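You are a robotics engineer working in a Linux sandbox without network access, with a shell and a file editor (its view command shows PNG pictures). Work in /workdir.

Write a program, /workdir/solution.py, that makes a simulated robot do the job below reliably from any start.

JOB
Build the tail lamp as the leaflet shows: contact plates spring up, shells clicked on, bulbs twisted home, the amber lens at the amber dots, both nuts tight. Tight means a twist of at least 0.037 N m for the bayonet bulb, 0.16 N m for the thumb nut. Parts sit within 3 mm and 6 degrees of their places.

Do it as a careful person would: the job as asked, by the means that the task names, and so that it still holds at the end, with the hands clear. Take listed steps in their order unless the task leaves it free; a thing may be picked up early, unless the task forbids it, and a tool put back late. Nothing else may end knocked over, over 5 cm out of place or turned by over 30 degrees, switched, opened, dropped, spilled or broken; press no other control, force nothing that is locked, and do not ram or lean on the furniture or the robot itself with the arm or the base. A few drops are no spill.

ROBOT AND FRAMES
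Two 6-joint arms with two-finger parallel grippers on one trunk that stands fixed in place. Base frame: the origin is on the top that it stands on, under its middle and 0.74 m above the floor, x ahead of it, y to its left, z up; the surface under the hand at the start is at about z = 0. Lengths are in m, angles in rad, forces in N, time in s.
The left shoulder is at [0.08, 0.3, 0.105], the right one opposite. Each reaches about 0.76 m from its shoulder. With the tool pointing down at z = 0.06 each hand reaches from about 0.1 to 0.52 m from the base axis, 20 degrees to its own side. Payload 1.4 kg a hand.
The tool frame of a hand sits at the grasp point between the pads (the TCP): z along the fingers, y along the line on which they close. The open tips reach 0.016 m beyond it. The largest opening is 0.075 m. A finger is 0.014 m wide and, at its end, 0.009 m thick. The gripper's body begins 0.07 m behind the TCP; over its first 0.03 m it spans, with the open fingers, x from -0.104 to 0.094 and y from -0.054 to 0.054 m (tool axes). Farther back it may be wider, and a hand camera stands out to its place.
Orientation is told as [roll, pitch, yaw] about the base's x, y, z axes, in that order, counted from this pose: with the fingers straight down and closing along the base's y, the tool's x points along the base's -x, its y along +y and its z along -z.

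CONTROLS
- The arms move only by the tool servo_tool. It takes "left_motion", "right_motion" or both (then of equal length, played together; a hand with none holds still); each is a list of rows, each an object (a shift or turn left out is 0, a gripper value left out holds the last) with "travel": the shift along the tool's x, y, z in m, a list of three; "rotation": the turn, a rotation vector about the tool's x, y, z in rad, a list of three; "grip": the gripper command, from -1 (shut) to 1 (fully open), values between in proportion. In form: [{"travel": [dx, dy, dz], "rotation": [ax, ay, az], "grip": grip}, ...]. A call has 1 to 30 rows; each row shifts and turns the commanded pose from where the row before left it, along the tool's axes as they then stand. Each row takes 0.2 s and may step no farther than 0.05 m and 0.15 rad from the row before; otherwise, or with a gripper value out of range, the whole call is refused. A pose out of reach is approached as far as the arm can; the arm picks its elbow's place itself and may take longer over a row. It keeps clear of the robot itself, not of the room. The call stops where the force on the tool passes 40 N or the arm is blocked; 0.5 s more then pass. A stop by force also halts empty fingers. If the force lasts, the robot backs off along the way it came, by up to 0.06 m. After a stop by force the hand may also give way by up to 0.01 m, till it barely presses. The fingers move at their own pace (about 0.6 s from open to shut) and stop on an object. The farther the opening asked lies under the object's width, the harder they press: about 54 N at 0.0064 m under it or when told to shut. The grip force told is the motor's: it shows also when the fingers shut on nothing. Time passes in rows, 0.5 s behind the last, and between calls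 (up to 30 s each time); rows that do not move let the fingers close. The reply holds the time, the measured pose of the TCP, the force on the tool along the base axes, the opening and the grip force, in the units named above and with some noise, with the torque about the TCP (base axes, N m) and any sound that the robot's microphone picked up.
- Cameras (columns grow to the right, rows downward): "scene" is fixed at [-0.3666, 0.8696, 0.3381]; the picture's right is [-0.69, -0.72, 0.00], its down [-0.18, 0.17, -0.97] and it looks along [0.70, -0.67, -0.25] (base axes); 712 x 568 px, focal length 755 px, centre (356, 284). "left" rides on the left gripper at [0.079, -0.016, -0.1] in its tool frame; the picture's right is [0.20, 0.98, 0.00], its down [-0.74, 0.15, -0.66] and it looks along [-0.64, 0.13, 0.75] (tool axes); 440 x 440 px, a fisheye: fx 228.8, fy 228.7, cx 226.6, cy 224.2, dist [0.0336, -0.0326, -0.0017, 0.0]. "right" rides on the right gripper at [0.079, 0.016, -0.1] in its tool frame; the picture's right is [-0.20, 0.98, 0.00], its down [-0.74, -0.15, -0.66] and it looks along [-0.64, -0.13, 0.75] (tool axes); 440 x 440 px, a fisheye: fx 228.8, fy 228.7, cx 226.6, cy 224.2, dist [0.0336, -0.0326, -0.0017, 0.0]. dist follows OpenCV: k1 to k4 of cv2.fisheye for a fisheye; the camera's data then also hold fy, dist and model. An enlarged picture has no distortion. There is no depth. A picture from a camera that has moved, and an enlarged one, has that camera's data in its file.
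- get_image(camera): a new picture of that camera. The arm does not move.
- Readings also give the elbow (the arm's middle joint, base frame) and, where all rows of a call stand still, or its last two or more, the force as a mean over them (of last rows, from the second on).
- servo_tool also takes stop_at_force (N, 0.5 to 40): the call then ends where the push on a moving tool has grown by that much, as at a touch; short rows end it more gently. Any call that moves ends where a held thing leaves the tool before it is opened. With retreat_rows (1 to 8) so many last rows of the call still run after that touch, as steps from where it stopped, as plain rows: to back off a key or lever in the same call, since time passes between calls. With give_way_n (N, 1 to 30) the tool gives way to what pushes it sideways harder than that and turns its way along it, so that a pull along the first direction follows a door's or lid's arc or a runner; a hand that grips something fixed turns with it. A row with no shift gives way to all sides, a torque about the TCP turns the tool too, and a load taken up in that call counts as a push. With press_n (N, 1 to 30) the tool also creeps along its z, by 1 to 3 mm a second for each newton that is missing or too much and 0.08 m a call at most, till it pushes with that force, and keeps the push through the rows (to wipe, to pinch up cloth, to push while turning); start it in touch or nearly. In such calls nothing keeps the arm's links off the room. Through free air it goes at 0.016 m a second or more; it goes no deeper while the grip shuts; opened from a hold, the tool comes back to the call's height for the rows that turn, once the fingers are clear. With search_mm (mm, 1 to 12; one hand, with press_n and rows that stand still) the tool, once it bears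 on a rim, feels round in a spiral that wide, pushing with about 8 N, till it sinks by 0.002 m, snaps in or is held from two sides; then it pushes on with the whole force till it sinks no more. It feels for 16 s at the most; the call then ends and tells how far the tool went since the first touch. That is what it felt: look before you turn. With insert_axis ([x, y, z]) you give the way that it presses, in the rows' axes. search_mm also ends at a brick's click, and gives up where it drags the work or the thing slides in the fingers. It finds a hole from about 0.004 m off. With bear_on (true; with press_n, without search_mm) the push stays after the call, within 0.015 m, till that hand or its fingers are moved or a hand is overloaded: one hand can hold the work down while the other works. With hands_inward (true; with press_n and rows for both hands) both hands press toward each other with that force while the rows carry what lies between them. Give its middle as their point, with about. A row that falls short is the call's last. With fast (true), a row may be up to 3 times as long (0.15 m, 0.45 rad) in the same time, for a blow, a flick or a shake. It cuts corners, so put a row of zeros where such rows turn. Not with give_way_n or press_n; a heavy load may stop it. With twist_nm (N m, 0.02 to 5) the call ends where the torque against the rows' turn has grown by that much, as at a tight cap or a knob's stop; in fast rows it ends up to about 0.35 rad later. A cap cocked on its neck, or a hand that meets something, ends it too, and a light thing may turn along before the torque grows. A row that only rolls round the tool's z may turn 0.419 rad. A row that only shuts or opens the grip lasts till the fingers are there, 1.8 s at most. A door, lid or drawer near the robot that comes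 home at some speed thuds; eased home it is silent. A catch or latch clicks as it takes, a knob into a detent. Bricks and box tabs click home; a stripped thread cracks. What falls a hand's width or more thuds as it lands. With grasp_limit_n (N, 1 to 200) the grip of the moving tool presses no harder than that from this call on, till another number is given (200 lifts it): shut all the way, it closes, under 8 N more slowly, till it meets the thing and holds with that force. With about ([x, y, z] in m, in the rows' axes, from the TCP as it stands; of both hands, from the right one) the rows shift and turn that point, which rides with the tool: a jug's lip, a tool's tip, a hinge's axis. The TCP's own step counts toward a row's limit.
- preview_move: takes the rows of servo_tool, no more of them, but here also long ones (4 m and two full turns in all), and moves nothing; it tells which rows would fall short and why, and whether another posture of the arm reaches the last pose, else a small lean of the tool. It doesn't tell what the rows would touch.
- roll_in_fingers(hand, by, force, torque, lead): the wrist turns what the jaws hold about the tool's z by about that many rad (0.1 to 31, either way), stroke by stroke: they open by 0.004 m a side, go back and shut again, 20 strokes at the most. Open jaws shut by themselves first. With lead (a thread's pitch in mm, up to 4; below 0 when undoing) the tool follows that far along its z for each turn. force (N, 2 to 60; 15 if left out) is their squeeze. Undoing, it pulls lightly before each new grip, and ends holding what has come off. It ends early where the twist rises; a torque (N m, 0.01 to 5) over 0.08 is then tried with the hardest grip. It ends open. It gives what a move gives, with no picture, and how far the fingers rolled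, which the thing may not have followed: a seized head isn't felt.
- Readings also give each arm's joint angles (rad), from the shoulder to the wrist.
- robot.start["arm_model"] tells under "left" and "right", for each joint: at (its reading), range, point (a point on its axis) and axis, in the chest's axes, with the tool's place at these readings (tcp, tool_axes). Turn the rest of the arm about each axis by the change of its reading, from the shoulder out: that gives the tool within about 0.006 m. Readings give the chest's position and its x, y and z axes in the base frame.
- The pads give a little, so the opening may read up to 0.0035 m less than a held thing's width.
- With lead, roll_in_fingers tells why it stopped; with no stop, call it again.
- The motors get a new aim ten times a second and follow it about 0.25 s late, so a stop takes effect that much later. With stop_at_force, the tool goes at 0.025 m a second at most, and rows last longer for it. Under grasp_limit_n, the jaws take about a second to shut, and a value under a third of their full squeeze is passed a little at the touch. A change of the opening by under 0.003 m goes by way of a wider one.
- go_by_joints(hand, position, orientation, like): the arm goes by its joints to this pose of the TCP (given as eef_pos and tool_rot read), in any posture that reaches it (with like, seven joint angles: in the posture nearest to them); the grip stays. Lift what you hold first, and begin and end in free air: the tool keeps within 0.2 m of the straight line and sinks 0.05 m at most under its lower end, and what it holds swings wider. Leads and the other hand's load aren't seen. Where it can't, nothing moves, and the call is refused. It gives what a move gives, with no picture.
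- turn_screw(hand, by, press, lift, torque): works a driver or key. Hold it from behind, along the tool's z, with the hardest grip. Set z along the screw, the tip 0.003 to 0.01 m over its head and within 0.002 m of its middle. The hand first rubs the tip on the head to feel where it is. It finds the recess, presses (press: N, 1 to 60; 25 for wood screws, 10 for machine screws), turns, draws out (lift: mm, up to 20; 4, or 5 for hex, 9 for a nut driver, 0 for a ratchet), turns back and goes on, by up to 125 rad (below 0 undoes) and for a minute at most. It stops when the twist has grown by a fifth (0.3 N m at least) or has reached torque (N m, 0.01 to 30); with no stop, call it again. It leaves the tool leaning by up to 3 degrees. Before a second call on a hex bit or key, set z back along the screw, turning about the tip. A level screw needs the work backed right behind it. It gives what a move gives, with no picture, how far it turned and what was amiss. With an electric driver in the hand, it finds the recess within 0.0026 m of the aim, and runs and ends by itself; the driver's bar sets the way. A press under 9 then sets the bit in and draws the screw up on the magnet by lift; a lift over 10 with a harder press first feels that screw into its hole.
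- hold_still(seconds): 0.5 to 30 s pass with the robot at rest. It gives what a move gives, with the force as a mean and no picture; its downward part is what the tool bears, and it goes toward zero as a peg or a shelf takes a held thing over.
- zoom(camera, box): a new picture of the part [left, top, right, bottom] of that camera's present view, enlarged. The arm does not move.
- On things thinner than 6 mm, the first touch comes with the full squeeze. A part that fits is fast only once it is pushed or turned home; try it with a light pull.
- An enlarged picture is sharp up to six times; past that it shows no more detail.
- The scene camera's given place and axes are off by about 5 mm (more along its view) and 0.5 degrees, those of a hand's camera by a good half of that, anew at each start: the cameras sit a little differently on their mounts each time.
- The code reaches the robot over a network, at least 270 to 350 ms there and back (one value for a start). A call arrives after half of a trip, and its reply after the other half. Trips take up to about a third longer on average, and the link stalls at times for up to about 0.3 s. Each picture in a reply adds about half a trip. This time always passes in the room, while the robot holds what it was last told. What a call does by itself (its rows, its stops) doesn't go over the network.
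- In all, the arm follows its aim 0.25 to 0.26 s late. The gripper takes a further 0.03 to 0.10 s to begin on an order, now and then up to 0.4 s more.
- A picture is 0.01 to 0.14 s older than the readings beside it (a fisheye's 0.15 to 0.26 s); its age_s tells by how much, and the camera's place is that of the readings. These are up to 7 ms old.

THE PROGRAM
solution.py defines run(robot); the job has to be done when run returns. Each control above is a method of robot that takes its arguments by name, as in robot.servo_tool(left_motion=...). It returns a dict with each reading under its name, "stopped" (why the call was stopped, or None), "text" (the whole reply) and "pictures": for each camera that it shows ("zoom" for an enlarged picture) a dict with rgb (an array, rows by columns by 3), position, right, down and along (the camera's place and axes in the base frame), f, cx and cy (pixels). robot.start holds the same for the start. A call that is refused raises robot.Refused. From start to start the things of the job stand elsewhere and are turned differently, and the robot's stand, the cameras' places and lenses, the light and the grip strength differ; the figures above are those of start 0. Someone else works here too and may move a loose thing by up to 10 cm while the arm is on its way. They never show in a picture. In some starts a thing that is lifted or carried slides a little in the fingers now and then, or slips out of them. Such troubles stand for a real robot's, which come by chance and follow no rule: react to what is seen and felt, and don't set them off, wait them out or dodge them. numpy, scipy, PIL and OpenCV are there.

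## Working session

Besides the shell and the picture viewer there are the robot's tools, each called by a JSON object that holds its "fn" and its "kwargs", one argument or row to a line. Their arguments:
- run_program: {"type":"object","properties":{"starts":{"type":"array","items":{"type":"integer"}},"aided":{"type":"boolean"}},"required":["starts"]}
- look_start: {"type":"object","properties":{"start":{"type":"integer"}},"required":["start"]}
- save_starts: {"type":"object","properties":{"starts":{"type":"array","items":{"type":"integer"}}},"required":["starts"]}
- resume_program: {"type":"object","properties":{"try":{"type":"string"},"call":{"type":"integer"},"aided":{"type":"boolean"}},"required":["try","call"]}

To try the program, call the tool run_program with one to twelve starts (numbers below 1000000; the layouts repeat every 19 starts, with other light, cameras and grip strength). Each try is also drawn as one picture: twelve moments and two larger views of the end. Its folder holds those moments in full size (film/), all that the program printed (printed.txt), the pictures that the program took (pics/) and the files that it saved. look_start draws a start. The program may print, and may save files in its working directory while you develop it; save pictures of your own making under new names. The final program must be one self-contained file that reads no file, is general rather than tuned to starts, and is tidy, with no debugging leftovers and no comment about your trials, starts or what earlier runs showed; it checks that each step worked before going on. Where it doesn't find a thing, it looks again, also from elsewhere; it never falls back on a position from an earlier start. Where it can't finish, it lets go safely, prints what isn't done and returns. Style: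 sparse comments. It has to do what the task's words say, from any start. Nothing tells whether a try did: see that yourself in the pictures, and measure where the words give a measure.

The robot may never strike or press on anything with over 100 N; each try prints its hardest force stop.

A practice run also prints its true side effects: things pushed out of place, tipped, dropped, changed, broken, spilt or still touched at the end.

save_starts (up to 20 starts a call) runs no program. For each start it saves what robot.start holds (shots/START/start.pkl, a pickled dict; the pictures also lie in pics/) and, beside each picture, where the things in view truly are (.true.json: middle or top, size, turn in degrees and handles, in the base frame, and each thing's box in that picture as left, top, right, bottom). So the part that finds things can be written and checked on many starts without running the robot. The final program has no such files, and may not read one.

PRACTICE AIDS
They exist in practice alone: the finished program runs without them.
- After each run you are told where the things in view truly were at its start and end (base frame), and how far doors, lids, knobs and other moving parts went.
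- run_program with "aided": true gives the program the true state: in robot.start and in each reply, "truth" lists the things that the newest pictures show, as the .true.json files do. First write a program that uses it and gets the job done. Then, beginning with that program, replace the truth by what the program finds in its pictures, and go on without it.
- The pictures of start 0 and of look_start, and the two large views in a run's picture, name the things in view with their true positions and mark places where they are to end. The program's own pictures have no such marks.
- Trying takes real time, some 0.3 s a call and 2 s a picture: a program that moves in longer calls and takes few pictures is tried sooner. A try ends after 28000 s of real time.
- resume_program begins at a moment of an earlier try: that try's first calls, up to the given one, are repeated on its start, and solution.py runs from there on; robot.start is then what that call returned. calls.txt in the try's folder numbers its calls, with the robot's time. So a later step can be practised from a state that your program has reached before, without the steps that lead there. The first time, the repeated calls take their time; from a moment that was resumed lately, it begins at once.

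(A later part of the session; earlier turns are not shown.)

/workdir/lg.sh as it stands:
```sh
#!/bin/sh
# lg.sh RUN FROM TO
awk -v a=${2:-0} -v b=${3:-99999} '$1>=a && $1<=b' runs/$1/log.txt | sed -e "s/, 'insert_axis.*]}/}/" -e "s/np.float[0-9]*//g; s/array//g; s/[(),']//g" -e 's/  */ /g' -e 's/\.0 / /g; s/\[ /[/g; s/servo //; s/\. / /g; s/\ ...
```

```bash
cd /workdir; W=260 ./lg.sh 029_start43 280 295; echo ...; W=260 ./lg.sh 029_start43 308 328; echo ...;  W=260 ./lg.sh 029_start43 360 392
```

```text
280 fit bulb 0.85 135 [207.3 -52.2 0.9] d [3.7 4.6 0.9 0.8 -0.4 -0 ]
280 fit nut 0.29 42 [204.2 -52.3 0.2] d [0.1 3.9 0.2 0.2 0 0 ]
280 fit bulb 0.38 75 [201.8 -60.4 38.9] d [4.2 4 2.3 -0.1 0.2 0 ]
280 fit bulb 0.26 49 [199.6 -62.9 5.1] d [0.3 1.4 -2.3 -0.4 0.3 -5 ]
280 fit nut 0.40 77 [214.1 -54.1 10.2] d [4.8 7.3 -0.9 0.2 0.2 4.5]
280 fit bulb 0.29 54 [198.8 -61.1 4.2] d [1.3 1.7 -3.2 -0.2 0.2 2.8]
280 recognised bulb 0.85 [207.3 -52.2 0.9] 0
280 ## take bulb [207.3 -52.2 18.3] tilt 0 left cost 1.3 lean 0 final 195
281 r 16 t660 [226.4 -375.2 129.5] F [3 -1 2] Tz-0.03 w74.9 
282 l 25 t667 [202.3 -52.1 68.5] F [0 -2 2] Tz-0.07 w41.1 
283 fit bulb 0.76 119 [209.9 -58.8 -0.5] d [2.6 -6.6 -0.5 -0.9 -0.1 -0 ]
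284 l 5 t669 [210.6 -58 45.1] F [1 -2 2] Tz0.05 w41.1 
285 fit bulb 0.72 111 [210 -58.6 0.5] d [0.1 0.2 1 -0.1 -0.1 0 ]
286 l 4 t672 [210.6 -59.3 37.8] F [2 -2 1] Tz-0.05 w41.1 
287 l 3 t673 [211.5 -56.8 36.5] F [0 -3 2] Tz0.05 w41.1 
288 l 1 t676 [211.4 -57.6 36.7] F [2 -8 4] Tz0.02 w17.7 {grasp_limit_n: 16} 
289 l 6 t678 [211.9 -58 58.4] F [0 0 -2] Tz0.02 w17.7 
290 fit bulb 0.34 40 [213.2 -58.1 20.9] d [0.1 -0.2 -1.5 -0.3 -0.3 0 ]
290 fit bulb 0.34 39 [213.3 -58.3 20.8] d [0.2 -0.4 -1.6 -0.7 -0.4 0 ]
290 fit bulb 0.38 40 [213.2 -59.2 24.2] d [-1.1 0.7 1.7 -3 -1.2 -0.1]
290 fit bulb 0.36 43 [213 -57.7 19.2] d [1.2 -1.8 -3.3 -1.4 -0.5 0 ]
290 fit bulb 0.38 40 [214.1 -60.6 23.4] d [-1.3 1.4 0.6 -0.9 -0.4 -0 ]
290 fit bulb 0.29 33 [210.9 -54.3 22.7] d [0.2 -0.5 0 -1.7 -1.2 -0 ]
290 fit bulb 0.58 38 [217 -64.6 26.8] d [-0.2 0.5 3 -4 -2.4 0 ]
290 fit bulb 0.30 36 [209.5 -50.8 22 ] d [0.6 -0.1 -1.5 0.3 0.7 0.1]
290 fit bulb 0.58 31 [217.8 -65.9 27.1] d [-1.6 3 1.3 2 1.4 -0.1]
290 fit bulb 0.28 33 [207.2 -46.8 24.5] d [0.6 0.1 -0.8 -0.5 0.1 0.2]
290 fit bulb 0.64 29 [220.7 -70.7 31.4] d [-1 2.1 2.4 -0.8 -0.3 -0.1]
290 fit bulb 0.27 35 [203.9 -41.3 29.3] d [-0.4 1.5 1 -0.4 -0.2 0 ]
291 l 6 t683 [210.3 -58.7 40 ] F [0 1 2] Tz-0.03 w17.7 
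291 FAILED in take the fingers missed the bulb
291 ## recover
292 l 1 t684 [210.1 -58.8 39.9] F [0 0 2] Tz0.00 w31.6 
293 l 6 t686 [210.8 -58.7 66.1] F [0 -1 -2] Tz0.00 w31.6 
293 ## examine bulb [209.9 -58.3 18.8] 1.00
294 l 26 t693 [115.2 475.4 129.9] F [1 4 1] Tz0.03 w75.1 
295 r 16 t697 [211.1 -55.9 102.9] F [-3 -4 -2] Tz0.03 w74.9 
...
308 fit bulb 0.79 76 [211.6 -61.2 25.1] d [-2 -3.7 0.1 -2.1 1 0 ]
309 l 30 t738 [346.2 141.4 112.9] F [4 -2 2] Tz-0.05 w17.1 
310 l 5 t739 [357 164.9 97.5] F [4 -2 2] Tz-0.05 w17.1 
311 fit Lamp 0.89 141 [357.1 98.1 1 ] d [0.5 -1 1 -0.2 -0.1 0.1]
312 fit shell 0.81 186 [356.5 164.6 16.4] d [-0.2 -0.5 0.4 0.1 -0.1 0 ]
312 fit bulb 0.78 73 [357.4 167.4 59.5] d [0.1 -0.3 -0.8 0.7 0.4 0 ]
312 >> look bulb 66 l est [0.7 2.5 59.5] tilt 1 true 1 2 58 -158 3
313 l 3 t742 [356.4 163 93.8] F [6 -2 0] Tz-0.08 w17.1 
314 fit Lamp 0.86 139 [355.8 98.3 0.1] d [-0.7 -0.6 0.1 -0.1 0.1 -0.1]
315 fit shell 0.80 172 [356.6 164.2 16.3] d [-0.2 -0.7 0.3 0 -0 0 ]
315 fit bulb 0.81 77 [357 165.5 56.3] d [-0.1 0.1 -0.2 -0.1 0.1 -0 ]
315 >> look bulb 66 l est [0.2 0.7 56.3] tilt 0 true 1 0 55 -158 3
316 l 4 t745 [356.9 161.6 90.7] F [2 0 3] Tz-0.04 w17.1 
317 l 6 t748 [357.4 161.8 89.6] F [0 1 2] Tz-0.02 w17.1 
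318 l 6 t750 [356.4 162.6 90 ] F [1 0 2] Tz0.00 w17.1 
318 settled [-0.3 0 0.5 0 0.1 0 ] lead [-0.2 -0.1 0.9 -0.2 0 0.1]
319 l 20 t754 [356.3 163.3 78.5] F [-3 1 1] Tz-0.03 w17.4 {press_n: 4} 
320 sync l [356.4 163.5 78.6] 
321 >> pressed bulb 66 l est [-0.4 1 41.5] tilt 0 true 1 0 41 -158 4
322 l 20 t774 [354.8 165.3 65.7] F [4 -2 7] Tz-0.06 w17.4 {search_mm: 3 press_n: 8} [the left tool went since the first touch: [0 -0.0002 -0.0066]]
323 sync l [356.7 164.1 66.9] 
324 fit bulb 0.32 30 [357.8 163.8 30.5] d [-0.8 2 0.8 -0.7 -0.5 0 ]
324 fit bulb 0.45 40 [357.4 165.4 33.4] d [-1.2 3.7 3.7 -0.1 -0.3 0 ]
324 fit bulb 0.57 52 [357.3 166.6 36 ] d [-1 2.4 6.1 1.2 0.4 0.1]
324 fit bulb 0.46 42 [357.7 163.5 32.1] d [-1.2 4.1 2.3 -2.4 -1.1 0 ]
324 fit bulb 0.64 59 [357.4 167.3 38.6] d [-0.6 0.7 8.4 1.4 0.2 0.1]
324 fit bulb 0.48 44 [357.7 163.4 32 ] d [-1.5 6.5 1.8 2.1 -0.4 0.2]
324 fit bulb 0.51 36 [357.3 169.7 39.8] d [-0 -0.7 8.6 0 0.2 0 ]
324 fit bulb 0.47 54 [358 160.5 31.9] d [-1.8 7.4 0.8 2 -0.9 0.5]
324 fit bulb 0.57 27 [356.3 175.6 38.7] d [-0.3 0.7 5.6 -0.8 -0.2 -0.1]
324 fit bulb 0.29 31 [359.5 154.7 31.6] d [-0.7 6.1 -1.4 1.8 0.7 -0.2]
324 fit bulb 0.69 25 [355.6 179.8 41.6] d [-0.3 0.2 5.2 -1.4 -0.2 -0.1]
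324 fit bulb 0.46 56 [359.2 150.9 38.6] d [-1.6 7.2 2.4 1.6 -0.6 0.8]
325 >> entered bulb 66 l est [0.6 2.5 38.6] tilt 7 true 0 0 36 -157 0
326 l 19 t787 [350 166.8 65.7] F [-2 1 6] Tz0.11 w17.2 {twist_nm: 0.07 press_n: 4} 
327 sync l [349.6 166.8 66.5] 
327 >> stroke 120 stop None Tz 0.00 off [-6.6 1.8 -0.7]
328 >> turned bulb 66 l est [-6.6 1.7 37.9] tilt 1 true 0 0 34 112 0
...
360 fit bulb 0.77 121 [160 -10.4 1.5] d [2.7 4.6 1.5 0.8 -0.4 -0 ]
360 fit nut 0.27 39 [157 -11.1 0.4] d [-0.8 3.2 0.4 0 -0 0 ]
360 fit bulb 0.37 73 [156 -19.6 37.1] d [3.4 4.4 0.5 -0 -0.3 -0 ]
360 fit nut 0.48 93 [166.4 -13 10.4] d [2.4 5 -0.7 -0 0.1 1.4]
360 fit bulb 0.27 50 [152.9 -22.6 8.2] d [-0.2 -0.3 0.8 0.1 -0.1 0.8]
360 fit nut 0.39 73 [153.4 -6.7 10.6] d [3.8 7.5 -0.5 -0.1 -0.3 -5.9]
360 recognised bulb 0.77 [160 -10.4 1.5] 0
360 ## take bulb [160 -10.4 18.3] tilt 0 left cost 1.1 lean 0 final 195
361 r 18 t872 [226.9 -379.3 128.1] F [2 -1 1] Tz-0.04 w75 
362 l 25 t880 [158.9 -14.3 68.6] F [0 0 2] Tz0.05 w41.7 
363 fit bulb 0.70 110 [162.6 -18.9 -0.5] d [2.6 -8.5 -0.5 -0.5 0.1 -0 ]
364 l 5 t883 [164.3 -16.3 45.7] F [-1 1 1] Tz0.02 w41.7 
365 fit bulb 0.74 116 [162.6 -18.3 0.6] d [0 0.6 1.1 -0.4 -0.1 0 ]
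366 l 5 t885 [163.4 -16.2 35.7] F [0 -1 2] Tz0.05 w41.7 
367 l 3 t887 [163.1 -18.2 36.5] F [-2 6 0] Tz0.06 w41.7 
368 l 1 t889 [163.1 -18.6 36.5] F [0 0 1] Tz0.06 w17.5 {grasp_limit_n: 16} 
369 l 6 t891 [162.6 -17.7 57.5] F [0 -1 -3] Tz0.00 w17.5 
370 fit bulb 0.38 40 [163.2 -18.1 19.4] d [-0.8 -0.6 -1.7 -0.1 0 -0 ]
370 fit bulb 0.38 40 [164 -17.8 20.4] d [-0 -0.3 -0.7 -0.1 0.2 -0 ]
370 fit bulb 0.35 35 [164 -19.2 23.5] d [-0.6 0.6 2.2 -3.2 -0.9 0 ]
370 fit bulb 0.44 51 [164 -17.6 19 ] d [0.6 -2.4 -2.2 -2 -0.1 0 ]
370 fit bulb 0.34 35 [165 -21.7 21 ] d [-0.2 0.3 -0.5 -1.1 -0.4 0 ]
370 fit bulb 0.32 36 [162.9 -13.7 22.8] d [0.1 -0.7 1.4 -2.8 -0.9 -0 ]
370 fit bulb 0.35 27 [165.8 -23.7 25.5] d [-0.3 1.9 3 -0.7 -0.4 0.1]
370 fit bulb 0.28 33 [162.4 -9.6 22.1] d [0.5 -0.1 -0.2 0.6 0.6 0.1]
370 fit bulb 0.54 28 [166.7 -27.3 26.4] d [-0.5 2.5 2 1.6 0.6 -0.1]
370 fit bulb 0.32 37 [161.5 -5.7 24.1] d [0.7 -0.5 -0 -1.1 -0 0.1]
370 fit bulb 0.69 29 [168 -32.3 30.7] d [-0.4 2 3 -0.7 -0.1 -0.1]
370 fit bulb 0.30 39 [159.6 0.4 28.9] d [-0 1 1.7 -1.6 -0.3 0.1]
371 l 27 t901 [358.3 96.1 101.1] F [6 -3 1] Tz-0.05 w17.5 
372 fit Lamp 0.96 121 [357.1 98.6 0.8] d [0.6 -0.1 0.8 -0.1 -0.1 -0 ]
373 fit shell 0.85 193 [356.8 98.3 16.2] d [0.3 -0.5 0.2 0 0.1 -0 ]
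373 fit bulb 0.49 50 [358.3 97.3 62.2] d [0.3 -0.6 -0.1 -0.5 0.5 -0 ]
373 fit bulb 0.42 47 [357.9 95.8 64.6] d [-0.1 -2 2.4 0.3 0.3 -0 ]
373 fit bulb 0.39 40 [358.4 99 63.1] d [0 -1.4 0.5 -1.2 0.2 0 ]
373 fit bulb 0.50 56 [357.6 94.3 63.8] d [-0.1 -1.1 1.6 -0.1 0.2 -0 ]
373 fit bulb 0.42 44 [358.7 100.3 64.9] d [-0 -2.5 1.9 1.9 -0.2 0 ]
373 fit bulb 0.37 55 [357.3 85.8 55.2] d [-0 -7 -7.3 -0.9 0.9 -0.2]
373 fit bulb 0.45 43 [359 104.4 61.9] d [-0.2 -2.3 -2.3 -1.5 -0.1 -0.1]
373 fit bulb 0.43 51 [357.1 89.1 63.5] d [0.3 0.2 0.2 -2.2 -0.1 0.2]
373 fit bulb 0.67 39 [359.5 107.8 69.3] d [-0.4 -3.4 2.8 0.5 -0.3 -0.1]
373 fit bulb 0.51 64 [355.9 83.3 68.5] d [-0.3 -0.9 3.5 -0.2 -0.3 0.2]
373 fit bulb 0.61 23 [359.8 110.6 73.9] d [-0.8 -5.4 3.8 -0.2 -0 -0 ]
373 fit bulb 0.42 56 [355.3 78.2 72.1] d [-0.2 -0.8 4 0.8 -0.2 0.1]
373 >> look bulb 0 l est [-0.5 -15.4 68.5] tilt 28 true 2 -5 66 152 7
374 l 18 t910 [370.1 77.6 87.2] F [2 -1 3] Tz0.02 w17.6 
375 fit Lamp 0.87 117 [353.6 99.1 0 ] d [-2.9 0.5 0 0.2 0.5 -0.4]
376 fit shell 0.84 168 [356.4 97.3 15.6] d [0 -1.3 -0.4 0 -0 -0 ]
376 fit bulb 0.47 60 [373.2 79.4 52.9] d [0.2 0.4 -0.3 0.1 -0.4 0 ]
376 fit bulb 0.44 56 [373.2 78.3 53.1] d [0.2 -0.8 0 -0.8 -0.3 0 ]
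376 fit bulb 0.47 55 [373.4 81.5 52.7] d [-0.2 0.3 -0.3 -0.5 0.5 -0 ]
376 fit bulb 0.47 59 [373.2 78.2 53 ] d [0.8 1.4 -0.4 3.4 -1.5 0.1]
376 fit bulb 0.39 47 [374.6 84.7 52.5] d [0.3 1.2 -0.6 -0.1 -0.2 -0 ]
376 fit bulb 0.36 46 [372.4 76 53.3] d [0.6 1.3 -0.6 3.7 -1.3 0.1]
376 fit bulb 0.45 53 [375.7 87.8 54 ] d [0.5 0.8 0.3 1.5 -0.7 -0.1]
376 fit bulb 0.35 44 [370.4 70.9 54.8] d [-0.5 -0.4 -0.3 -0.9 0.5 -0.1]
376 fit bulb 0.44 48 [376.9 91.6 55.7] d [0.6 0.4 0.6 1.8 -0.5 0 ]
376 fit bulb 0.40 56 [369.7 68.3 56.3] d [-0.1 0.9 -1 0.4 -0.1 -0 ]
376 fit bulb 0.53 52 [377.4 92 58.9] d [-0.1 -3.9 1.2 -1 0.7 0.3]
376 fit bulb 0.33 45 [368.5 63 60.2] d [-0.1 -0.3 -0.6 -0.4 -0 0.1]
376 >> look bulb 0 l est [16.9 -18.9 52.9] tilt 4 true 18 -17 52 144 27
377 l 10 t917 [367.4 81.1 82.1] F [-5 7 -2] Tz0.01 w17.6 
378 l 11 t920 [368.9 78.9 83.1] F [0 0 1] Tz0.01 w17.6 
379 l 12 t923 [368.3 79.2 82.6] F [1 0 1] Tz0.00 w17.6 
379 settled [11.8 -14.9 -4.3 -2.9 -0.2 -7.8] lead [-0.1 -0.4 -0.2 -0.1 0.1 -0 ]
380 l 20 t928 [367.2 78.4 68.5] F [2 -2 6] Tz-0.01 w17.4 {press_n: 4} 
381 sync l [367.2 78.2 68.9] 
382 >> pressed bulb 0 l est [11.4 -17.7 34.4] tilt 3 true 13 -17 33 146 34
383 >> entered bulb 0 l est [11.4 -17.7 34.4] tilt 3 true 13 -17 33 146 34
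384 l 18 t935 [352.3 91.4 65.3] F [-4 0 3] Tz0.17 w17 {twist_nm: 0.07 press_n: 4} 
385 sync l [351.8 90.8 65.5] 
385 >> stroke 120 stop None Tz 0.04 off [-0.7 -11 -3.1]
386 >> turned bulb 0 l est [-0.7 -11 31.2] tilt 2 true 1 -15 35 41 58
387 l 23 t942 [356.2 96.6 66.8] F [6 -3 1] Tz-0.03 w28.1 [heard: pop]
388 l 1 t944 [355.7 96.6 66.9] F [0 0 0] Tz-0.04 w19.6 {grasp_limit_n: 16} 
389 l 18 t946 [357.7 97.5 68.3] F [6 -2 1] Tz-0.01 w6.4 {twist_nm: 0.07} stopped in row 3 left hand: the held thing left the tool; the commanded pose is now the measured one 
390 sync l [358.4 97.8 68.4] 
390 FAILED in turn the left hand did not get where it was sent
391 l 1 t949 [358.1 97.7 68.6] F [0 0 0] Tz0.02 w14 
392 l 6 t951 [357.4 98.5 97 ] F [0 0 -3] Tz-0.02 w14 
```

```bash
cd /workdir; cat dev/dv.py | head -60; ls runs/029_start43/pics | sed -n 1,8p; cat src/b_vision.py
```

```text
import sys,pickle,glob,json
from PIL import Image
for _f in sorted(glob.glob('/workdir/src/[a-y]_*.py')): exec(compile(open(_f).read(),_f,'exec'))
np.set_printoptions(linewidth=200,suppress=True,precision=2)
def rpy(r): return Rotation.from_euler('xyz',r).as_matrix()@TOOL_DOWN
_M={}
def load(run,name):
    if run not in _M: _M[run]=pickle.load(open(f'/workdir/runs/{run}/meta.pkl','rb'))
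    m=_M[run][name];v=View(dict(m,rgb=np.array(Image.open(f'/workdir/runs/{run}/{name}.png').convert('RGB'))));v.st=m['st'];return v
def draw(v,items,k=1.5,gamma=.7,crop=None):
    im=cv2.resize((255*(v.rgb/255)**gamma).astype('uint8'),None,fx=k,fy=k,interpolation=cv2.INTER_CUBIC)
    for it in items:
        U=in_picture(v,*it)[1] if isinstance(it,tuple) else it
        for u in U:
            if np.abs(u).max()<3000: cv2.circle(im,tuple(np.round(((u+.5)*k-.5)*16).astype(int).tolist()),10,(255,0,255),-1,cv2.LINE_AA,4)
    return im
def label(im,t): cv2.putText(im,str(t),(3,14),0,.45,(255,255,0),1,cv2.LINE_AA);return im
def tile(ims,cols,out='/tmp/a.png'):
    h=max(i.shape[0] for i in ims);w=max(i.shape[1] for i in ims);W=np.zeros((h*((len(ims)+cols-1)//cols),w*cols,3),'uint8')
    for j,i in enumerate(ims): W[j//cols*h:j//cols*h+i.shape[0],j%cols*w:j%cols*w+i.shape[1]]=i
    Image.fromarray(W).save(out)
def calib(make,g,obs,free,sig=1.0,iters=(6,5,4,3,3,2,2),report=True):
    """obs: list of [views,pose,prior,mean]; refines model parameters g[free] by scoring edge offsets."""
    g0=dict(g);g=dict(g)
    for L in iters:
        H=np.eye(len(free))/sig**2;b=np.array([(g0[a]-g[a]) for a in free])/sig**2
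        for o in obs:
            views,pose,prior,mean=o[:4];mk=lambda g:make(g,*o[4:]);m=mk(g)
            f=fit_edges(views,m,pose,prior,L,mean);o[1]=pose=f.pose;A=np.zeros((6+len(free),)*2);c=np.zeros(6+len(free));A[:6,:6]=prior;c[:6]=-prior@pose.minus(mean)
            for v in views:
                P,u,n,ch=in_picture(v,m,pose)
                if len(u)<5: continue
                off,s=find_edges(v,m,u,n,ch,L)
                sl=np.column_stack([((v.pixels(P+e*1e-5)-u)*n).sum(1) for e in np.eye(3)])*1e5;J=[sl,np.cross(P-pose.p,sl)]
                for a in free:
                    u2=in_picture(v,mk(dict(g,**{a:g[a]+1e-3})),pose)[1]
                    d=u2[np.argmin(norm(u[:,None]-u2[None]),1)]-u;d[norm(d)>.05]=0
                    J.append((d*n).sum(1)[:,None]*1e3)
                J=np.hstack(J);w=(s>0)/(1+(off/(L/3))**2)**2/1.0
                A+=J.T@(J*w[:,None]);c+=J.T@(w*off)
            S=A[6:,:6]@np.linalg.inv(A[:6,:6]);H+=A[6:,6:]-S@A[:6,6:];b+=c[6:]-S@c[:6];o.append if 0 else None
            o_share=f.share
        for a,x in zip(free,np.linalg.solve(H,b)): g[a]+=x
    if report: print({a:round(float(g[a]),2) for a in g})
    return g
MODELS=dict(shell=SHELL,lens=LENS,bulb=BULB,nut=NUT,stud=STUD,Plate=PLATE,Bezel=BEZEL,Lamp=LAMP)
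def pic(run,n):
    calls=[int(l.split()[0]) for l in open(f'/workdir/runs/{run}/calls.txt') if l.split()[-1] in('zoom','get_image')]
    fs=[x for x in sorted(glob.glob(f'/workdir/runs/{run}/pics/*.png'),key=lambda x:int(x.split('/')[-1].split('_')[0]))];f=fs[calls.index(n)-len(calls)]
    return View(dict(json.load(open(f[:-4]+'.json')),rgb=np.array(Image.open(f).convert('RGB'))))
def case(path):
    run=path.split('/')[-3];n,name=path.split('/')[-1][:-4].split('_');d=pickle.load(open(path,'rb'));v=pic(run,int(n));v.pose=Pose(d[0],d[1])
    v.hidden=np.unpackbits(d[6])[:v.hidden.size].reshape(v.hidden.shape);v.n=int(n)
    return v,MODELS.get(name),Pose(d[2],d[3]),Pose(d[4],d[5]),d[7],d[8],d[9]
SC=np.array([MM]*3+[DEG]*3)
000_left.json
000_left.png
000_right.json
000_right.png
000_scene.json
000_scene.png
003_left.json
003_left.png
# ---------------------------------------------------------------- pictures

class View:
    """A picture with its camera model; pose is where the camera is believed to be."""

    def __init__(self, picture, pose=None):
        axes = np.column_stack([picture["right"], picture["down"], picture["along"]])
        self.told = Pose(Rotation.from_matrix(axes).as_matrix(), picture["position"])
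        self.pose = pose or self.told
        self.rgb = np.asarray(picture["rgb"], np.float32)
        self.size = np.array(self.rgb.shape[1::-1])
        self.f = np.array([picture["f"], picture.get("fy", picture["f"])])
        self.centre = np.array([picture["cx"], picture["cy"]]) - 0.5
        self.dist = picture.get("dist")
        self.smooth = cv2.GaussianBlur(self.rgb, (0, 0), 0.7)
        self.log = np.log(self.smooth + 12)
        self.hidden = np.zeros(self.rgb.shape[:2], np.uint8)
        if self.dist is not None:
            rim = cv2.morphologyEx(np.uint8(self.rgb.max(2) < 3), cv2.MORPH_OPEN, np.ones((5, 5)))
            self.hidden = cv2.dilate(rim, np.ones((9, 9)))

    def bend(self, t):
        return 1 + np.polyval(np.r_[self.dist[::-1], 0], t * t)

    def pixels(self, points):
        c = (points - self.pose.p) @ self.pose.R
        if self.dist is None:
            return c[..., :2] / np.maximum(c[..., 2:], MM) * self.f + self.centre
        r = norm(c[..., :2]) + 1e-12
        t = np.minimum(np.arctan2(r, c[..., 2]), 1.6)
        return c[..., :2] * (t * self.bend(t) / r)[..., None] * self.f + self.centre

    def rays(self, pixels):
        x = (np.asarray(pixels, float) - self.centre) / self.f
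        if self.dist is None:
            return unit(np.concatenate([x, np.ones_like(x[..., :1])], -1)) @ self.pose.R.T
        t = r = norm(x)[..., None]
        for _ in range(10):
            t = np.minimum(r / self.bend(t), 1.6)
        return np.concatenate([unit(x) * np.sin(t), np.cos(t)], -1) @ self.pose.R.T

    def on_plane(self, pixels, z):
        d = self.rays(pixels)
        return self.pose.p + d * (z - self.pose.p[2]) / np.minimum(d[..., 2:], -0.02)

    def scale(self, point):
        """Pixels per metre at a point."""
        return self.f[0] / norm(point - self.pose.p)

    def shows(self, pixels, margin=3):
        inside = ((pixels >= margin) & (pixels < self.size - 1 - margin)).all(-1)
        u = np.clip(np.round(pixels), 0, self.size - 1).astype(int)
        return inside & (self.hidden[u[..., 1], u[..., 0]] == 0)

    def outline(self, solids):
        """The mask of convex solids, each given by its corners."""
        mask = np.zeros_like(self.hidden)
        for corners in solids:
            u = np.clip(self.pixels(corners), -3000, 3000)
            cv2.fillConvexPoly(mask, cv2.convexHull(np.int32(np.round(u * 8))), 1, shift=3)
        return mask

    def behind(self, solids):
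        """This view without the parts of it that the solids cover."""
        view = copy.copy(self)
        if solids:
            grow = 2 * int(self.f[0] / 400 + 2) + 1
            view.hidden = self.hidden | cv2.dilate(self.outline(solids), np.ones((grow, grow)))
        return view


def sample(image, pixels):
    u = np.float32(pixels).reshape(-1, 2)
    rows = np.concatenate([u, np.zeros((-len(u) % 256, 2), np.float32)]).reshape(-1, 256, 2)
    values = cv2.remap(image, rows, None, cv2.INTER_LINEAR, borderMode=cv2.BORDER_REPLICATE)
    return values.reshape(-1, *image.shape[2:])[:len(u)].reshape(*np.shape(pixels)[:-1], *image.shape[2:])


# ---------------------------------------------------------------- fitting edges

# Sample points of a model's visible edges, their tangents, the direction to the edge's outer side,
# and the change of colour expected from outside to inside (zero where any change will do).
Edges = namedtuple("Edges", "points tangents outward change")
Fit = namedtuple("Fit", "pose share count info")
ANY, DARKER, BLUER, COPPER = np.zeros(3), unit([-1, -1, -1]), unit([-1, 0, 1]), unit([1, 0.55, 0.1])


def edge(points, tangents, outward, change=ANY):
    return Edges(*np.broadcast_arrays(points, tangents, outward, change))


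def join(parts):
    return Edges(*map(np.concatenate, zip(*parts)))


def select(edges, keep):
    return Edges(*(x[keep] for x in edges))


def line(a, b, count, outward, change=ANY):
    a, b = np.array(a) * MM, np.array(b) * MM
    return edge(a + (b - a) * (np.arange(count)[:, None] + 0.5) / count, unit(b - a), outward, change)


def spokes(count):
    t = np.arange(count) * 2 * np.pi / count
    return np.column_stack([np.cos(t), np.sin(t), 0 * t])


def circle(centre, radius, count, change=ANY):
    out = spokes(count)
    return edge((np.array(centre) + radius * out) * MM, np.cross(EZ, out), out, change)


def in_picture(view, model, pose):
    """A model's edges as a view shows them: points in space, pixels, outward normals and colour changes."""
    edges = model.edges(pose.inv(view.pose.p))
    points = pose(edges.points * model.scale)
    u = view.pixels(points)
    along = unit(view.pixels(points + edges.tangents @ pose.R.T * 1e-4) - u)
    normals = along[:, ::-1] * [1, -1]
    side = ((view.pixels(points + edges.outward @ pose.R.T * 1e-4) - u) * normals).sum(1)
    normals *= np.where(side < 0, -1, 1)[:, None]
    keep = view.shows(u)
    return points[keep], u[keep], normals[keep], edges.change[keep]


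def contrast(step, change):
    """How well a colour step from outside to inside fits the one expected."""
    grey = step.mean(-1, keepdims=True)
    free = norm(grey + 2.5 * (step - grey)) * 0.6
    return np.where(norm(change) > 0, (step * change).sum(-1), free)


def edge_image(view, model):
    return view.smooth / 80 if model.linear else view.log


def find_edges(view, model, u, normals, change, reach):
    """Along each normal: the offset of the best edge, and its strength (zero where there is none)."""
    s = np.arange(-reach - 1.5, reach + 1.6, 0.5)
    across = u[:, None] + normals[:, None] * s[:, None]
    along = normals[:, None, ::-1] * [1, -1]
    profile = sum(sample(edge_image(view, model), across + k * along) for k in (-1.2, 0, 1.2)) / 3
    response = contrast(profile[:, :-4] - profile[:, 4:], change[:, None])
    before, here, after, s = response[:, :-2], response[:, 1:-1], response[:, 2:], s[3:-3]
    peaks = np.where((here >= before) & (here > after), np.sqrt(np.clip(here, 0, 0.5)), 0)
    best = np.arange(len(u)), np.argmax(peaks * np.exp(-(s / reach) ** 2), 1)
    a, b, c = before[best], here[best], after[best]
    offset = s[best[1]] + np.clip(0.25 * (a - c) / np.minimum(a - 2 * b + c, -1e-6), -0.3, 0.3)
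    return offset, np.where((peaks[best] > 0) & (b > model.faintest), b, 0)


def spread(shift, turn):
    """An information matrix from standard deviations."""
    return np.diag(1 / np.r_[np.broadcast_to(shift, 3), np.broadcast_to(turn, 3)] ** 2)


def fit_edges(views, model, pose, prior, reach=8.0, mean=None):
    """Moves the model onto the views' edges, held to mean (else its first pose) by the information prior."""
    mean, near = mean or pose, max(1.0, model.rough * views[0].scale(pose.p))
    for reach in np.geomspace(max(reach, 2 * near), 2 * near, 7):
        rows, offsets, weights, total = [], [], [], 0
        for view in views:
            points, u, normals, change = in_picture(view, model, pose)
            if len(u) == 0:
                continue
            offset, strength = find_edges(view, model, u, normals, change, reach)
            slope = np.column_stack([((view.pixels(points + e * 1e-5) - u) * normals).sum(1) for e in np.eye(3)]) * 1e5
            rows.append(np.hstack([slope, np.cross(points - pose.p, slope)]))
            offsets.append(offset)
            weights.append(np.minimum(strength / (3 * model.faintest), 1))
            total += len(u)
        if total < 8:
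            return Fit(pose, 0.0, 0, np.zeros((6, 6)))
        J, offset, weight = np.vstack(rows), np.concatenate(offsets), np.concatenate(weights)
        step = np.zeros(6)
        for width in reach * np.array([0.8, 0.5, 0.35, 0.3]):
            w = weight / (1 + ((offset - J @ step) / width) ** 2) ** 2 / (0.75 * reach) ** 2
            info = J.T @ (J * w[:, None])
            step = np.linalg.solve(info + prior, J.T @ (w * offset) - prior @ pose.minus(mean))
        pose = pose.moved(step)
    count = int(((np.abs(offset - J @ step) < near) & (weight > 0)).sum())
    return Fit(pose, count / total, count, info)


def slide_edges(view, model, pose, reach, step=2.0):
    """The shift in the picture (pixels) at which the model's edges match best, and its score."""
    _, u, normals, change = in_picture(view, model, pose)
    if len(u) < 8:
        return np.zeros(2), 0.0
    grid = steps(reach, step)
    shifts = np.stack(np.meshgrid(grid, grid), -1).reshape(-1, 2)
    shifts = shifts[norm(shifts) <= reach + 0.01]
    every = slice(None, None, len(u) // 120 + 1)
    at, normals, change = u[every] + shifts[:, None], normals[every], change[every]
    image = cv2.GaussianBlur(edge_image(view, model), (0, 0), 0.6 * step)
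    along = normals[:, ::-1] * [1, -1]
    across = contrast(sample(image, at - normals * step) - sample(image, at + normals * step), change)
    stray = contrast(sample(image, at - along * step) - sample(image, at + along * step), ANY)
    score = (np.clip(across - stray, -2 * model.faintest, 5 * model.faintest) * view.shows(at)).mean(1)
    best = np.argmax(score)
    return shifts[best], score[best] / (5 * model.faintest)


def locate(view, model, pose, prior, across, deep=0.0, turn=0.0):
    """Searches for the model across and along the line of sight and round its own axis, then fits it."""
    middle = pose(model.middle)
    sight, scale = middle - view.pose.p, view.scale(middle)
    step = max(2.0, across * scale / 16, model.radius * scale / 40)
    slack = 1.5 * step / (model.radius * scale)
    tries = []
    for depth, spin in itertools.product(steps(deep, slack * norm(sight)), steps(turn, slack)):
        turned = pose @ Pose(rot(EZ * spin))
        shift, score = slide_edges(view, model, turned.shifted(unit(sight) * depth), across * scale, step)
        ray = view.rays(view.pixels(middle) + shift)
        tries.append((score, turned.shifted(ray * (norm(sight) + depth) - sight)))
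    starts = [pose] + [start for _, start in sorted(tries, key=lambda t: -t[0])[:2]]
    fits = [fit_edges([view], model, start, prior, 2.5 * step, pose) for start in starts]
    most = max(fit.count / (fit.share + 1e-9) for fit in fits)
    best = max(fits, key=lambda fit: fit.share * most + fit.count)
    finer = [fit_edges([view], detail, best.pose, prior, mean=pose) for detail in model.details if best.share > 0.35]
    return best._replace(pose=max(finer, key=lambda fit: fit.count, default=best).pose)
```

```bash
cd /workdir; cat src/c_models.py; cat src/f_belief.py src/e_kin.py
```

```text
# ---------------------------------------------------------------- the things (sizes in mm)

class Model:
    linear = False
    faintest = 0.035
    rough = 0.0
    scale = 1.0
    details = ()


class Round(Model):
    """A turned part: its outer profile as (radius, height) pairs from the foot up, and the circles that show."""

    def __init__(self, profile, circles, bore=(0, 0), change=ANY, scale=1.0):
        self.radii, self.heights = np.array(profile, float).T * MM
        self.radius, self.height = self.radii.max(), self.heights[-1]
        self.middle, self.scale = EZ * self.height / 2, scale
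        self.circles, self.bore, self.change = circles, np.array(bore) * MM, np.array(change)

    def contains(self, points):
        r, z = norm(points[..., :2]), points[..., 2]
        solid = r < np.interp(z, self.heights, self.radii, left=0, right=0) - 0.15 * MM
        return solid & ~((r < self.bore[0] + 0.15 * MM) & (z > self.bore[1]))

    def sides(self, eye):
        r, z = self.radii + self.rough, self.heights
        parts = []
        for r0, z0, r1, z1 in zip(r, z, r[1:], z[1:]):
            if z1 - z0 < 0.2 * MM:
                continue
            slope = (r1 - r0) / (z1 - z0)
            cosine = (r0 + slope * (eye[2] - z0)) / (norm(eye[:2]) + 1e-9)
            if abs(cosine) >= 1:
                continue
            count = int(np.hypot(r1 - r0, z1 - z0) / self.radius * 10) + 1
            for sign in (-1, 1):
                t = np.arctan2(eye[1], eye[0]) + sign * np.arccos(cosine)
                out = np.array([np.cos(t), np.sin(t), 0])
                parts.append(line((out * r0 + EZ * z0) / MM, (out * r1 + EZ * z1) / MM, count, out - slope * EZ))
        return parts

    def rims(self, eye):
        """The stretches of the profile's corners that lie on the outline."""
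        r, z = np.r_[0, self.radii, 0], np.r_[0, self.heights, self.height]
        parts = []
        for i in range(1, len(r) - 1):
            ring = circle((0, 0, z[i] / MM), r[i] / MM, int(20 + 44 * r[i] / self.radius))
            facing = [(((z[k + 1] - z[k]) * ring.outward - (r[k + 1] - r[k]) * EZ) * (eye - ring.points)).sum(1) > 0
                      for k in (i - 1, i)]
            convex = (r[i] - r[i - 1]) * (z[i + 1] - z[i]) > (r[i + 1] - r[i]) * (z[i] - z[i - 1])
            parts.append(select(ring, (facing[0] != facing[1]) & convex))
        return parts

    def edges(self, eye):
        creases = join([circle((0, 0, z), r, int(20 + 44 * r * MM / self.radius)) for r, z in self.circles])
        edges = join([creases] + self.sides(eye) + self.rims(eye))
        reach = np.linspace(0.15, 1, 24)[:, None] ** 2 * np.hypot(2 * self.radius, self.height)
        toward = unit(eye - edges.points)[:, None] * reach
        visible = ~self.contains(edges.points[:, None] + toward).any(1)
        grazing = ~self.contains(edges.points[:, None] - toward).any(1)
        visible[:len(creases.points)] &= ~grazing[:len(creases.points)]
        away = edges.points - self.middle
        normal = np.cross(edges.tangents, eye - edges.points)
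        outward = unit(normal * np.sign((normal * away).sum(1))[:, None])
        return select(Edges(edges.points, edges.tangents, outward, grazing[:, None] * self.change), visible)

    def solids(self):
        rings = [spokes(20) * r + EZ * z for r, z in zip(self.radii, self.heights)]
        return [np.vstack(pair) for pair in zip(rings, rings[1:])]


class Nut(Round):
    """The thumb nut: smooth for the search, and with its 24 teeth at a phase in each of its details."""
    TOOTH = 0.25

    def __init__(self, phase=None):
        super().__init__([(7.7, 0), (7.7, 3.7), (11.12, 3.71), (11.12, 14.86)],
                         [(3.35, 0), (7.7, 0), (11.12, 3.71), (11.12, 14.86), (3.35, 14.86)], (3.35, 0))
        self.phase = phase
        if phase is None:
            self.rough, self.details = self.TOOTH * MM, [Nut(k * np.pi / 3) for k in range(6)]

    def edges(self, eye):
        edges = super().edges(eye)
        if self.phase is None:
            return edges
        out = unit(flat(edges.points))
        beat = 24 * np.arctan2(out[:, 1:2], out[:, :1]) + self.phase
        rim = (norm(edges.points[:, :2]) > 11 * MM) * np.cross(out, edges.tangents)[:, 2]
        tooth = out * rim[:, None] * self.TOOTH * MM * 2 / np.pi
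        return edges._replace(points=edges.points + tooth * np.sign(rim)[:, None] * np.arcsin(np.sin(beat)),
                              tangents=unit(edges.tangents + tooth * np.sign(np.cos(beat)) * 24 / self.radius))


class Plate(Model):
    """The contact plate: a black disc with copper rivets and an upright T-shaped spring in the plane x = -3."""
    radius, height, middle, scale = 13.25 * MM, 14.2 * MM, EZ * 3 * MM, 0.978
    disc = Round([(12.95, 0), (13.25, 0.5), (13.25, 2.8), (12.4, 3.6)], [(2.5, 3.6)], change=DARKER)
    rivets = np.array([[8.57 * np.cos(a), 8.57 * np.sin(a), 0] for a in np.radians([130, 85, 41, -65, -115])])
    spring = np.array([(-3, k * y, z) for k in (-1, 1) for y, z in ((2.75, 3.6), (14.3, 11.1), (14.3, 14.2))]) * MM

    def hides(self, points, eye):
        """Whether the disc or the spring lies between the points and the eye."""
        a, ray = points / MM, (eye - points) / MM + 1e-9
        at_spring = a + ray * (-3 - a[:, :1]) / ray[:, :1]
        at_disc = a + ray * (1.8 - a[:, 2:]) / ray[:, 2:]
        y, z = np.abs(at_spring[:, 1]), at_spring[:, 2]
        behind_spring = (a[:, 0] + 3) * np.sign(ray[:, 0]) < -0.6
        behind_disc = (a[:, 2] - 1.8) * np.sign(ray[:, 2]) < -1.9
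        return (behind_spring & (z > 3.6) & (z < 14.6) & (y < np.where(z > 10.7, 14.7, 3.1))
                | behind_disc & (norm(at_disc[:, :2]) < 13.5))

    def edges(self, eye):
        rim = self.disc.edges(eye)
        parts = [select(rim, (norm(rim.points[:, :2]) > 10 * MM) & (rim.points[:, 1] < 12.5 * MM))]
        face = np.sign(eye[0] / MM + 3) * np.sign(eye[2] / MM - 12) * 0.35
        parts.append(line((-3 - face, -14.3, 14.2), (-3 - face, 14.3, 14.2), 20, EZ))
        for k in (-1, 1):
            parts += [line((-3 + face, k * 3, 11.1), (-3 + face, k * 14.3, 11.1), 8, -EZ),
                      line((-3, k * 14.3, 11.1), (-3, k * 14.3, 14.2), 4, k * EY),
                      line((-3, k * 2.75, 5), (-3, k * 2.75, 11), 6, k * EY)]
        if eye[2] > 0:
            parts += [circle(self.rivets[0] + EZ * 4.2, 2.35, 20, COPPER), line((-10.8, -2, 3.6), (-10.8, 2, 3.6), 8, -EX, -DARKER)]
            parts += [circle(centre + EZ * 3.7, 1.95, 20, COPPER) for centre in self.rivets[1:]]
            parts += [line((-10.8, k * 2.75, 3.6), (-5, k * 2.75, 3.6), 8, k * EY, -DARKER) for k in (-1, 1)]
        else:
            parts += [circle(centre - EZ * 0.1, 2.0, 20, COPPER) for centre in self.rivets]
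        edges = join(parts)
        return select(edges, ~self.hides(edges.points, eye))

    def solids(self):
        return [np.vstack(self.disc.solids()), self.spring]


def block(low, high):
    """The corners of a box and the middles of its edges and faces."""
    return np.array(list(itertools.product(*np.linspace(low, high, 3).T))) * MM


def rectangle(eye, half, top, bottom, counts, change=ANY):
    """The outline of a slab seen from above: the foot of its near sides and the top of its far ones."""
    sides = []
    for axis, sign in itertools.product((0, 1), (-1, 1)):
        out, along = np.eye(3)[axis] * sign, np.eye(3)[1 - axis] * half[1 - axis]
        middle = out * half[axis] + EZ * (bottom if eye @ out > half[axis] * MM else top)
        sides.append(line(middle - along * 0.95, middle + along * 0.95, counts[axis], out, change))
    return join(sides)


SOCKETS = (66, 0, -66)
STUDS = (125, -125)


class Lamp(Model):
    """The lamp's back in its blue jig; y runs along it toward the amber dots."""
    radius, middle = 120 * MM, EZ * 10 * MM

    def edges(self, eye):
        jig = rectangle(eye, (51.6, 164.9), 6.2, 2.5, (60, 20), BLUER)
        back = rectangle(eye, (28.55, 140.2), 14.25, 8.9, (90, 20), unit(DARKER - 0.8 * BLUER))
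        x, y, z = np.abs(back.points.T) / MM
        free = np.where(x < 28, (z > 10) | (x > 21), np.where(z > 10, (y > 90) & (y < 98) | (abs(y - 33) < 8), y < 92))
        parts = [jig, select(back, free)] + [circle((x, 108, 16), 5.84, 16, COPPER) for x in (-18, 18)]
        parts += [circle((x, y, 8.3), 3.2, 10) for x in (-43, 43) for y in (-156, 156)]
        return join(parts)

    def solids(self):
        return [block((-52, y, 0), (52, y + 55, 23)) for y in range(-165, 165, 55)]


class Bezel(Model):
    radius, height, middle = 100 * MM, 5 * MM, EZ * 2.5 * MM

    def edges(self, eye):
        parts = [rectangle(eye, (28.8, 137.9), 5, 0.2, (70, 16))]
        parts += [circle((0, y, 5), 23.6, 36) for y in SOCKETS] + [circle((0, y, 5), 4.15, 12) for y in STUDS]
        return join(parts)

    def solids(self):
        return [block((-29, y, 0), (29, y + 46, 5)) for y in range(-138, 138, 46)]


class Fingers(Model):
    """The gripper in its tool frame, at an opening."""
    radius, middle = 40 * MM, np.zeros(3)

    def __init__(self, opening):
        self.half = opening / MM / 2 + min(1.04, opening / MM)

    def edges(self, eye):
        parts = []
        for k in (-1, 1):
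            def at(x, y, z):
                return x + 0.2, k * (y + self.half), z + 2.5
            parts += [line(at(6.16, 1.43, 14), at(6.73, 6.53, -15.2), 14, k * EY, DARKER),
                      line(at(6.73, 6.53, -15.2), at(6.96, 11.9, -28.3), 14, k * EY, DARKER),
                      line(at(3.9, 0.8, 16), at(3.9, 1.8, 16), 6, EZ, DARKER),
                      line(at(-4.9, -0.85, 15), at(-38.8, -0.06, -30), 22, -k * EY, DARKER)]
        return join(parts)

    def solids(self):
        levels = [(18.5, -4, 2.2), (-12.5, -27, 6.8), (-27, -39, 12.5), (-48, -64, 26), (-62, -92, 42)]
        parts = [block((-95, y, -100), (9, y + 40, -62)) for y in range(-80, 80, 40)]
        for k in (-1, 1):
            cuts = [np.array([(front, -0.7, z), (back, -0.7, z), (back, 1, z), (front, thick, z), (0, thick, z)])
                    for (z, back, thick), front in zip(levels, (5, 7, 7.2, 8, 8))]
            parts += [(np.vstack(pair) + EY * self.half) * [MM, k * MM, MM] for pair in zip(cuts, cuts[1:])]
        return parts


SHELL = Round([(18.5, 0), (19, 0.5), (19, 19.75), (17.2, 22.1), (10.5, 22.11), (10.5, 33.7)],
              [(19, 0.5), (19, 19.75), (17.2, 22.1), (10.5, 33.7), (8.05, 32.7)], bore=(9, 20), scale=0.987)
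LENS = Round([(26, 0), (26, 6.9), (23.07, 6.91), (22.58, 34), (21.27, 40), (19.95, 45), (17.2, 50), (14.5, 54),
              (10.2, 57.5), (5.7, 60), (0, 61.2)], [(26, 0), (26, 6.9)], scale=1.005)
BULB = Round([(6.3, 0), (7.5, 0.8), (7.5, 17.8), (7.2, 18.3)]
             + [(9.57 * np.cos(t), 27 + 9.57 * np.sin(t)) for t in np.radians([-20, 0, 20, 40, 60, 80, 90])],
             [(7.5, 0.8), (7.5, 17.8)])
STUD = Round([(3, 28), (3, 36.5), (2.5, 37)], [(2.5, 37)])
PLATE, NUT, BEZEL, LAMP = Plate(), Nut(), Bezel(), Lamp()


# ---------------------------------------------------------------- calibration

class Calibration:
    """A Kalman filter over the lamp's place and each arm's errors, fed by what the hand cameras see."""
    ARM = dict(offset=[2.2 * DEG] * 6, gain=[0.004] * 6, sag=[0.5 * DEG] * 3, base=[1.5 * MM, 1.5 * MM, 0.7 * MM],
               mount=[3.5 * MM] * 3 + [0.3 * DEG] * 3, play=np.array([0.1, 0.1, 0.1, 0.2, 0.2, 0.25]) * DEG,
               drift=[0.15 * DEG] * 6, flex=[0.3 * MM] * 3 + [0.05 * DEG] * 3)

    def __init__(self, links, mounts):
        self.links, self.mounts = links, mounts
        sigma, self.slots = [0.05, 0.05, 0.3], {}
        for hand, (name, values) in itertools.product(HANDS, self.ARM.items()):
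            self.slots[hand, name] = np.arange(len(values)) + len(sigma)
            sigma += list(values)
        self.sigma = np.array(sigma)
        self.x, self.P = np.zeros(len(sigma)), np.diag(self.sigma ** 2)

    def joint_errors(self, hand, q, x):
        part = {name: x[self.slots[hand, name]] for name in self.ARM}
        _, tip, points, _ = self.links[hand].chain(q)
        out = norm(flat(np.concatenate([points[..., 1:4, :], tip[..., None, :]], -2) - points[..., :1, :]))
        levers = (out[..., 3:] - out[..., :3]) / [0.3, 0.3, 0.15] - [1, 0.8, 0.3]
        errors = part["offset"] + part["play"] + part["drift"] + part["gain"] * (q - [0, 0.3, 1.6, 1.1, 0, 0])
        errors[..., 1:4] += part["sag"] * levers
        return errors

    def tool(self, hand, q, x=None):
        """The true pose of a tool whose joints read q."""
        x = self.x if x is None else x
        pose = self.links[hand].pose(q + self.joint_errors(hand, q, x))
        return pose.shifted(x[self.slots[hand, "base"]]).moved(x[self.slots[hand, "flex"]])

    def joints(self, hand, R, p):
        """The joint readings that put a tool at true poses."""
        flex = self.x[self.slots[hand, "flex"]]
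        true = self.links[hand].joints(rot(-flex[3:]) @ R, p - self.x[self.slots[hand, "base"]] - flex[:3])
        return true - self.joint_errors(hand, true - self.joint_errors(hand, true, self.x), self.x)

    def mount(self, hand, x=None):
        return self.mounts[hand].moved((self.x if x is None else x)[self.slots[hand, "mount"]])

    def camera(self, hand, q, x=None):
        return self.tool(hand, q, x) @ self.mount(hand, x)

    def lamp(self, x=None):
        x = self.x if x is None else x
        return Pose(rot(EZ * x[2]), flat(x[:3]))

    def forget(self, hand, travel):
        """Lets the errors that depend on posture and load fade as the joints travel."""
        for name, keep in (("play", np.exp(-travel / (2 * DEG))), ("drift", np.exp(-travel.max() / (40 * DEG))),
                           ("flex", np.exp(-travel.max() / (5 * DEG)))):
            i = self.slots[hand, name]
            keep = np.minimum(np.broadcast_to(keep, len(i)), 0.97)
            self.x[i] *= keep
            self.P[i] *= keep[:, None]
            self.P[:, i] *= keep
            self.P[i, i] += (1 - keep ** 2) * self.sigma[i] ** 2

    def loosen(self):
        self.P = self.P + np.diag(np.r_[3 * MM, 3 * MM, 0.5 * DEG, 0.4 * self.sigma[3:]] ** 2)

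    def slopes(self, hand, q, thing):
        """How a thing's pose, a function of the state, would seem to move in the hand's camera."""
        camera, pose = self.camera(hand, q), thing(self.x)
        H = np.zeros((6, len(self.x)))
        for i in np.concatenate([range(3)] + [self.slots[hand, name] for name in self.ARM]):
            x = self.x + 1e-6 * (np.arange(len(self.x)) == i)
            H[:, i] = (camera @ self.camera(hand, q, x).inv @ thing(x)).minus(pose) * 1e6
        return H

    def doubt(self, H):
        return H @ self.P @ H.T + np.linalg.inv(spread(0.15 * MM, 0.05 * DEG))

    def absorb(self, H, change, info):
        """Takes in a fit that moved by change from its prior doubt(H) on the information info."""
        prior = np.linalg.inv(self.doubt(H))
        gain = self.P @ H.T @ prior
        self.x += gain @ change
        self.P -= gain @ (self.doubt(H) - np.linalg.inv(prior + info)) @ gain.T


# ---------------------------------------------------------------- kinematics

class Linkage:
    """Closed-form kinematics. Joints: swing, shoulder, elbow, wrist pitch, wrist side, roll."""

    def __init__(self, model, chest):
        used = [i for i, (low, high) in enumerate(model["range"]) if high > low]
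        points, axes = np.array(model["point"])[used] + chest, np.array(model["axis"])[used]
        tool = Pose(np.array(model["tool_axes"]).T, np.array(model["tcp"]) + chest)
        wrist = points[5] + axes[5] * ((points[4] - points[5]) @ axes[5])
        self.base = flat(points[0])
        self.shoulder = np.array([norm(flat(points[1]) - self.base), points[1][2]])
        self.lengths = norm(np.diff([*points[1:4], wrist], axis=0))
        self.wrist = tool.inv(wrist)
        zero = self.joints(tool.R, tool.p) - np.array(model["at"])[used]
        self.limits = np.array(model["range"])[used] + zero[:, None]
        self.limits[[0, 4, 5]] = np.outer(np.minimum(np.ptp(self.limits[[0, 4, 5]], axis=1) / 2, 2.5), [-1, 1])

    def joints(self, R, p):
        """Joint angles for tool poses (arrays of them too); not a number where out of reach."""
        w = p + R @ self.wrist - self.base
        swing = np.arctan2(w[..., 1], w[..., 0])
        out = unit(flat(w))
        across, z = np.cross(EZ, out), R[..., 2]
        side = np.arcsin(np.clip((z * across).sum(-1), -1, 1))
        pitch = np.pi - np.arctan2((z * out).sum(-1), -z[..., 2])
        roll = np.arctan2((R[..., 0] * across).sum(-1), (R[..., 1] * across).sum(-1))
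        upper, fore, hand = self.lengths
        r = norm(flat(w)) - hand * np.sin(pitch) - self.shoulder[0]
        h = w[..., 2] - hand * np.cos(pitch) - self.shoulder[1]
        cosine = (r * r + h * h - upper ** 2 - fore ** 2) / (2 * upper * fore)
        elbow = np.arccos(np.where(np.abs(cosine) < 1, cosine, np.nan))
        shoulder = np.arctan2(r, h) - np.arctan2(fore * np.sin(elbow), upper + fore * np.cos(elbow))
        return np.stack([swing, shoulder, elbow, pitch - shoulder - elbow, side, roll], -1)

    def chain(self, q):
        """Tool axes and place, and a point on and the axis of each joint."""
        q = np.asarray(q)[..., None]
        out = np.cos(q[..., 0, :]) * EX + np.sin(q[..., 0, :]) * EY
        across = np.cross(EZ, out)
        points = [self.base + 0 * out, self.base + out * self.shoulder[0] + EZ * self.shoulder[1]]
        for i, length in enumerate(self.lengths):
            pitch = q[..., 1:i + 2, :].sum(-2)
            link = out * np.sin(pitch) + EZ * np.cos(pitch)
            points.append(points[-1] + length * link)
        side, roll = q[..., 4, :], q[..., 5, :]
        x, z = np.cross(across, link), link * np.cos(side) + across * np.sin(side)
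        y = np.cross(z, x)
        R = np.stack([x * np.cos(roll) + y * np.sin(roll), y * np.cos(roll) - x * np.sin(roll), z], -1)
        axes = np.stack([EZ + 0 * out, across, across, across, -x, z], -2)
        return R, points[-1] - R @ self.wrist, np.stack(points + points[-1:], -2), axes

    def pose(self, q):
        return Pose(*self.chain(q)[:2])

    def jacobian(self, q):
        _, p, points, axes = self.chain(q)
        return np.vstack([np.cross(axes, p - points).T, axes.T])

    def margin(self, q):
        """How far (rad) the joints are from their ends and the elbow from straight."""
        room = np.minimum(q - self.limits[:, 0], self.limits[:, 1] - q).min(-1)
        return np.nan_to_num(np.minimum(room, (q[..., 2] - 0.3) / 2), nan=-9.0)
```

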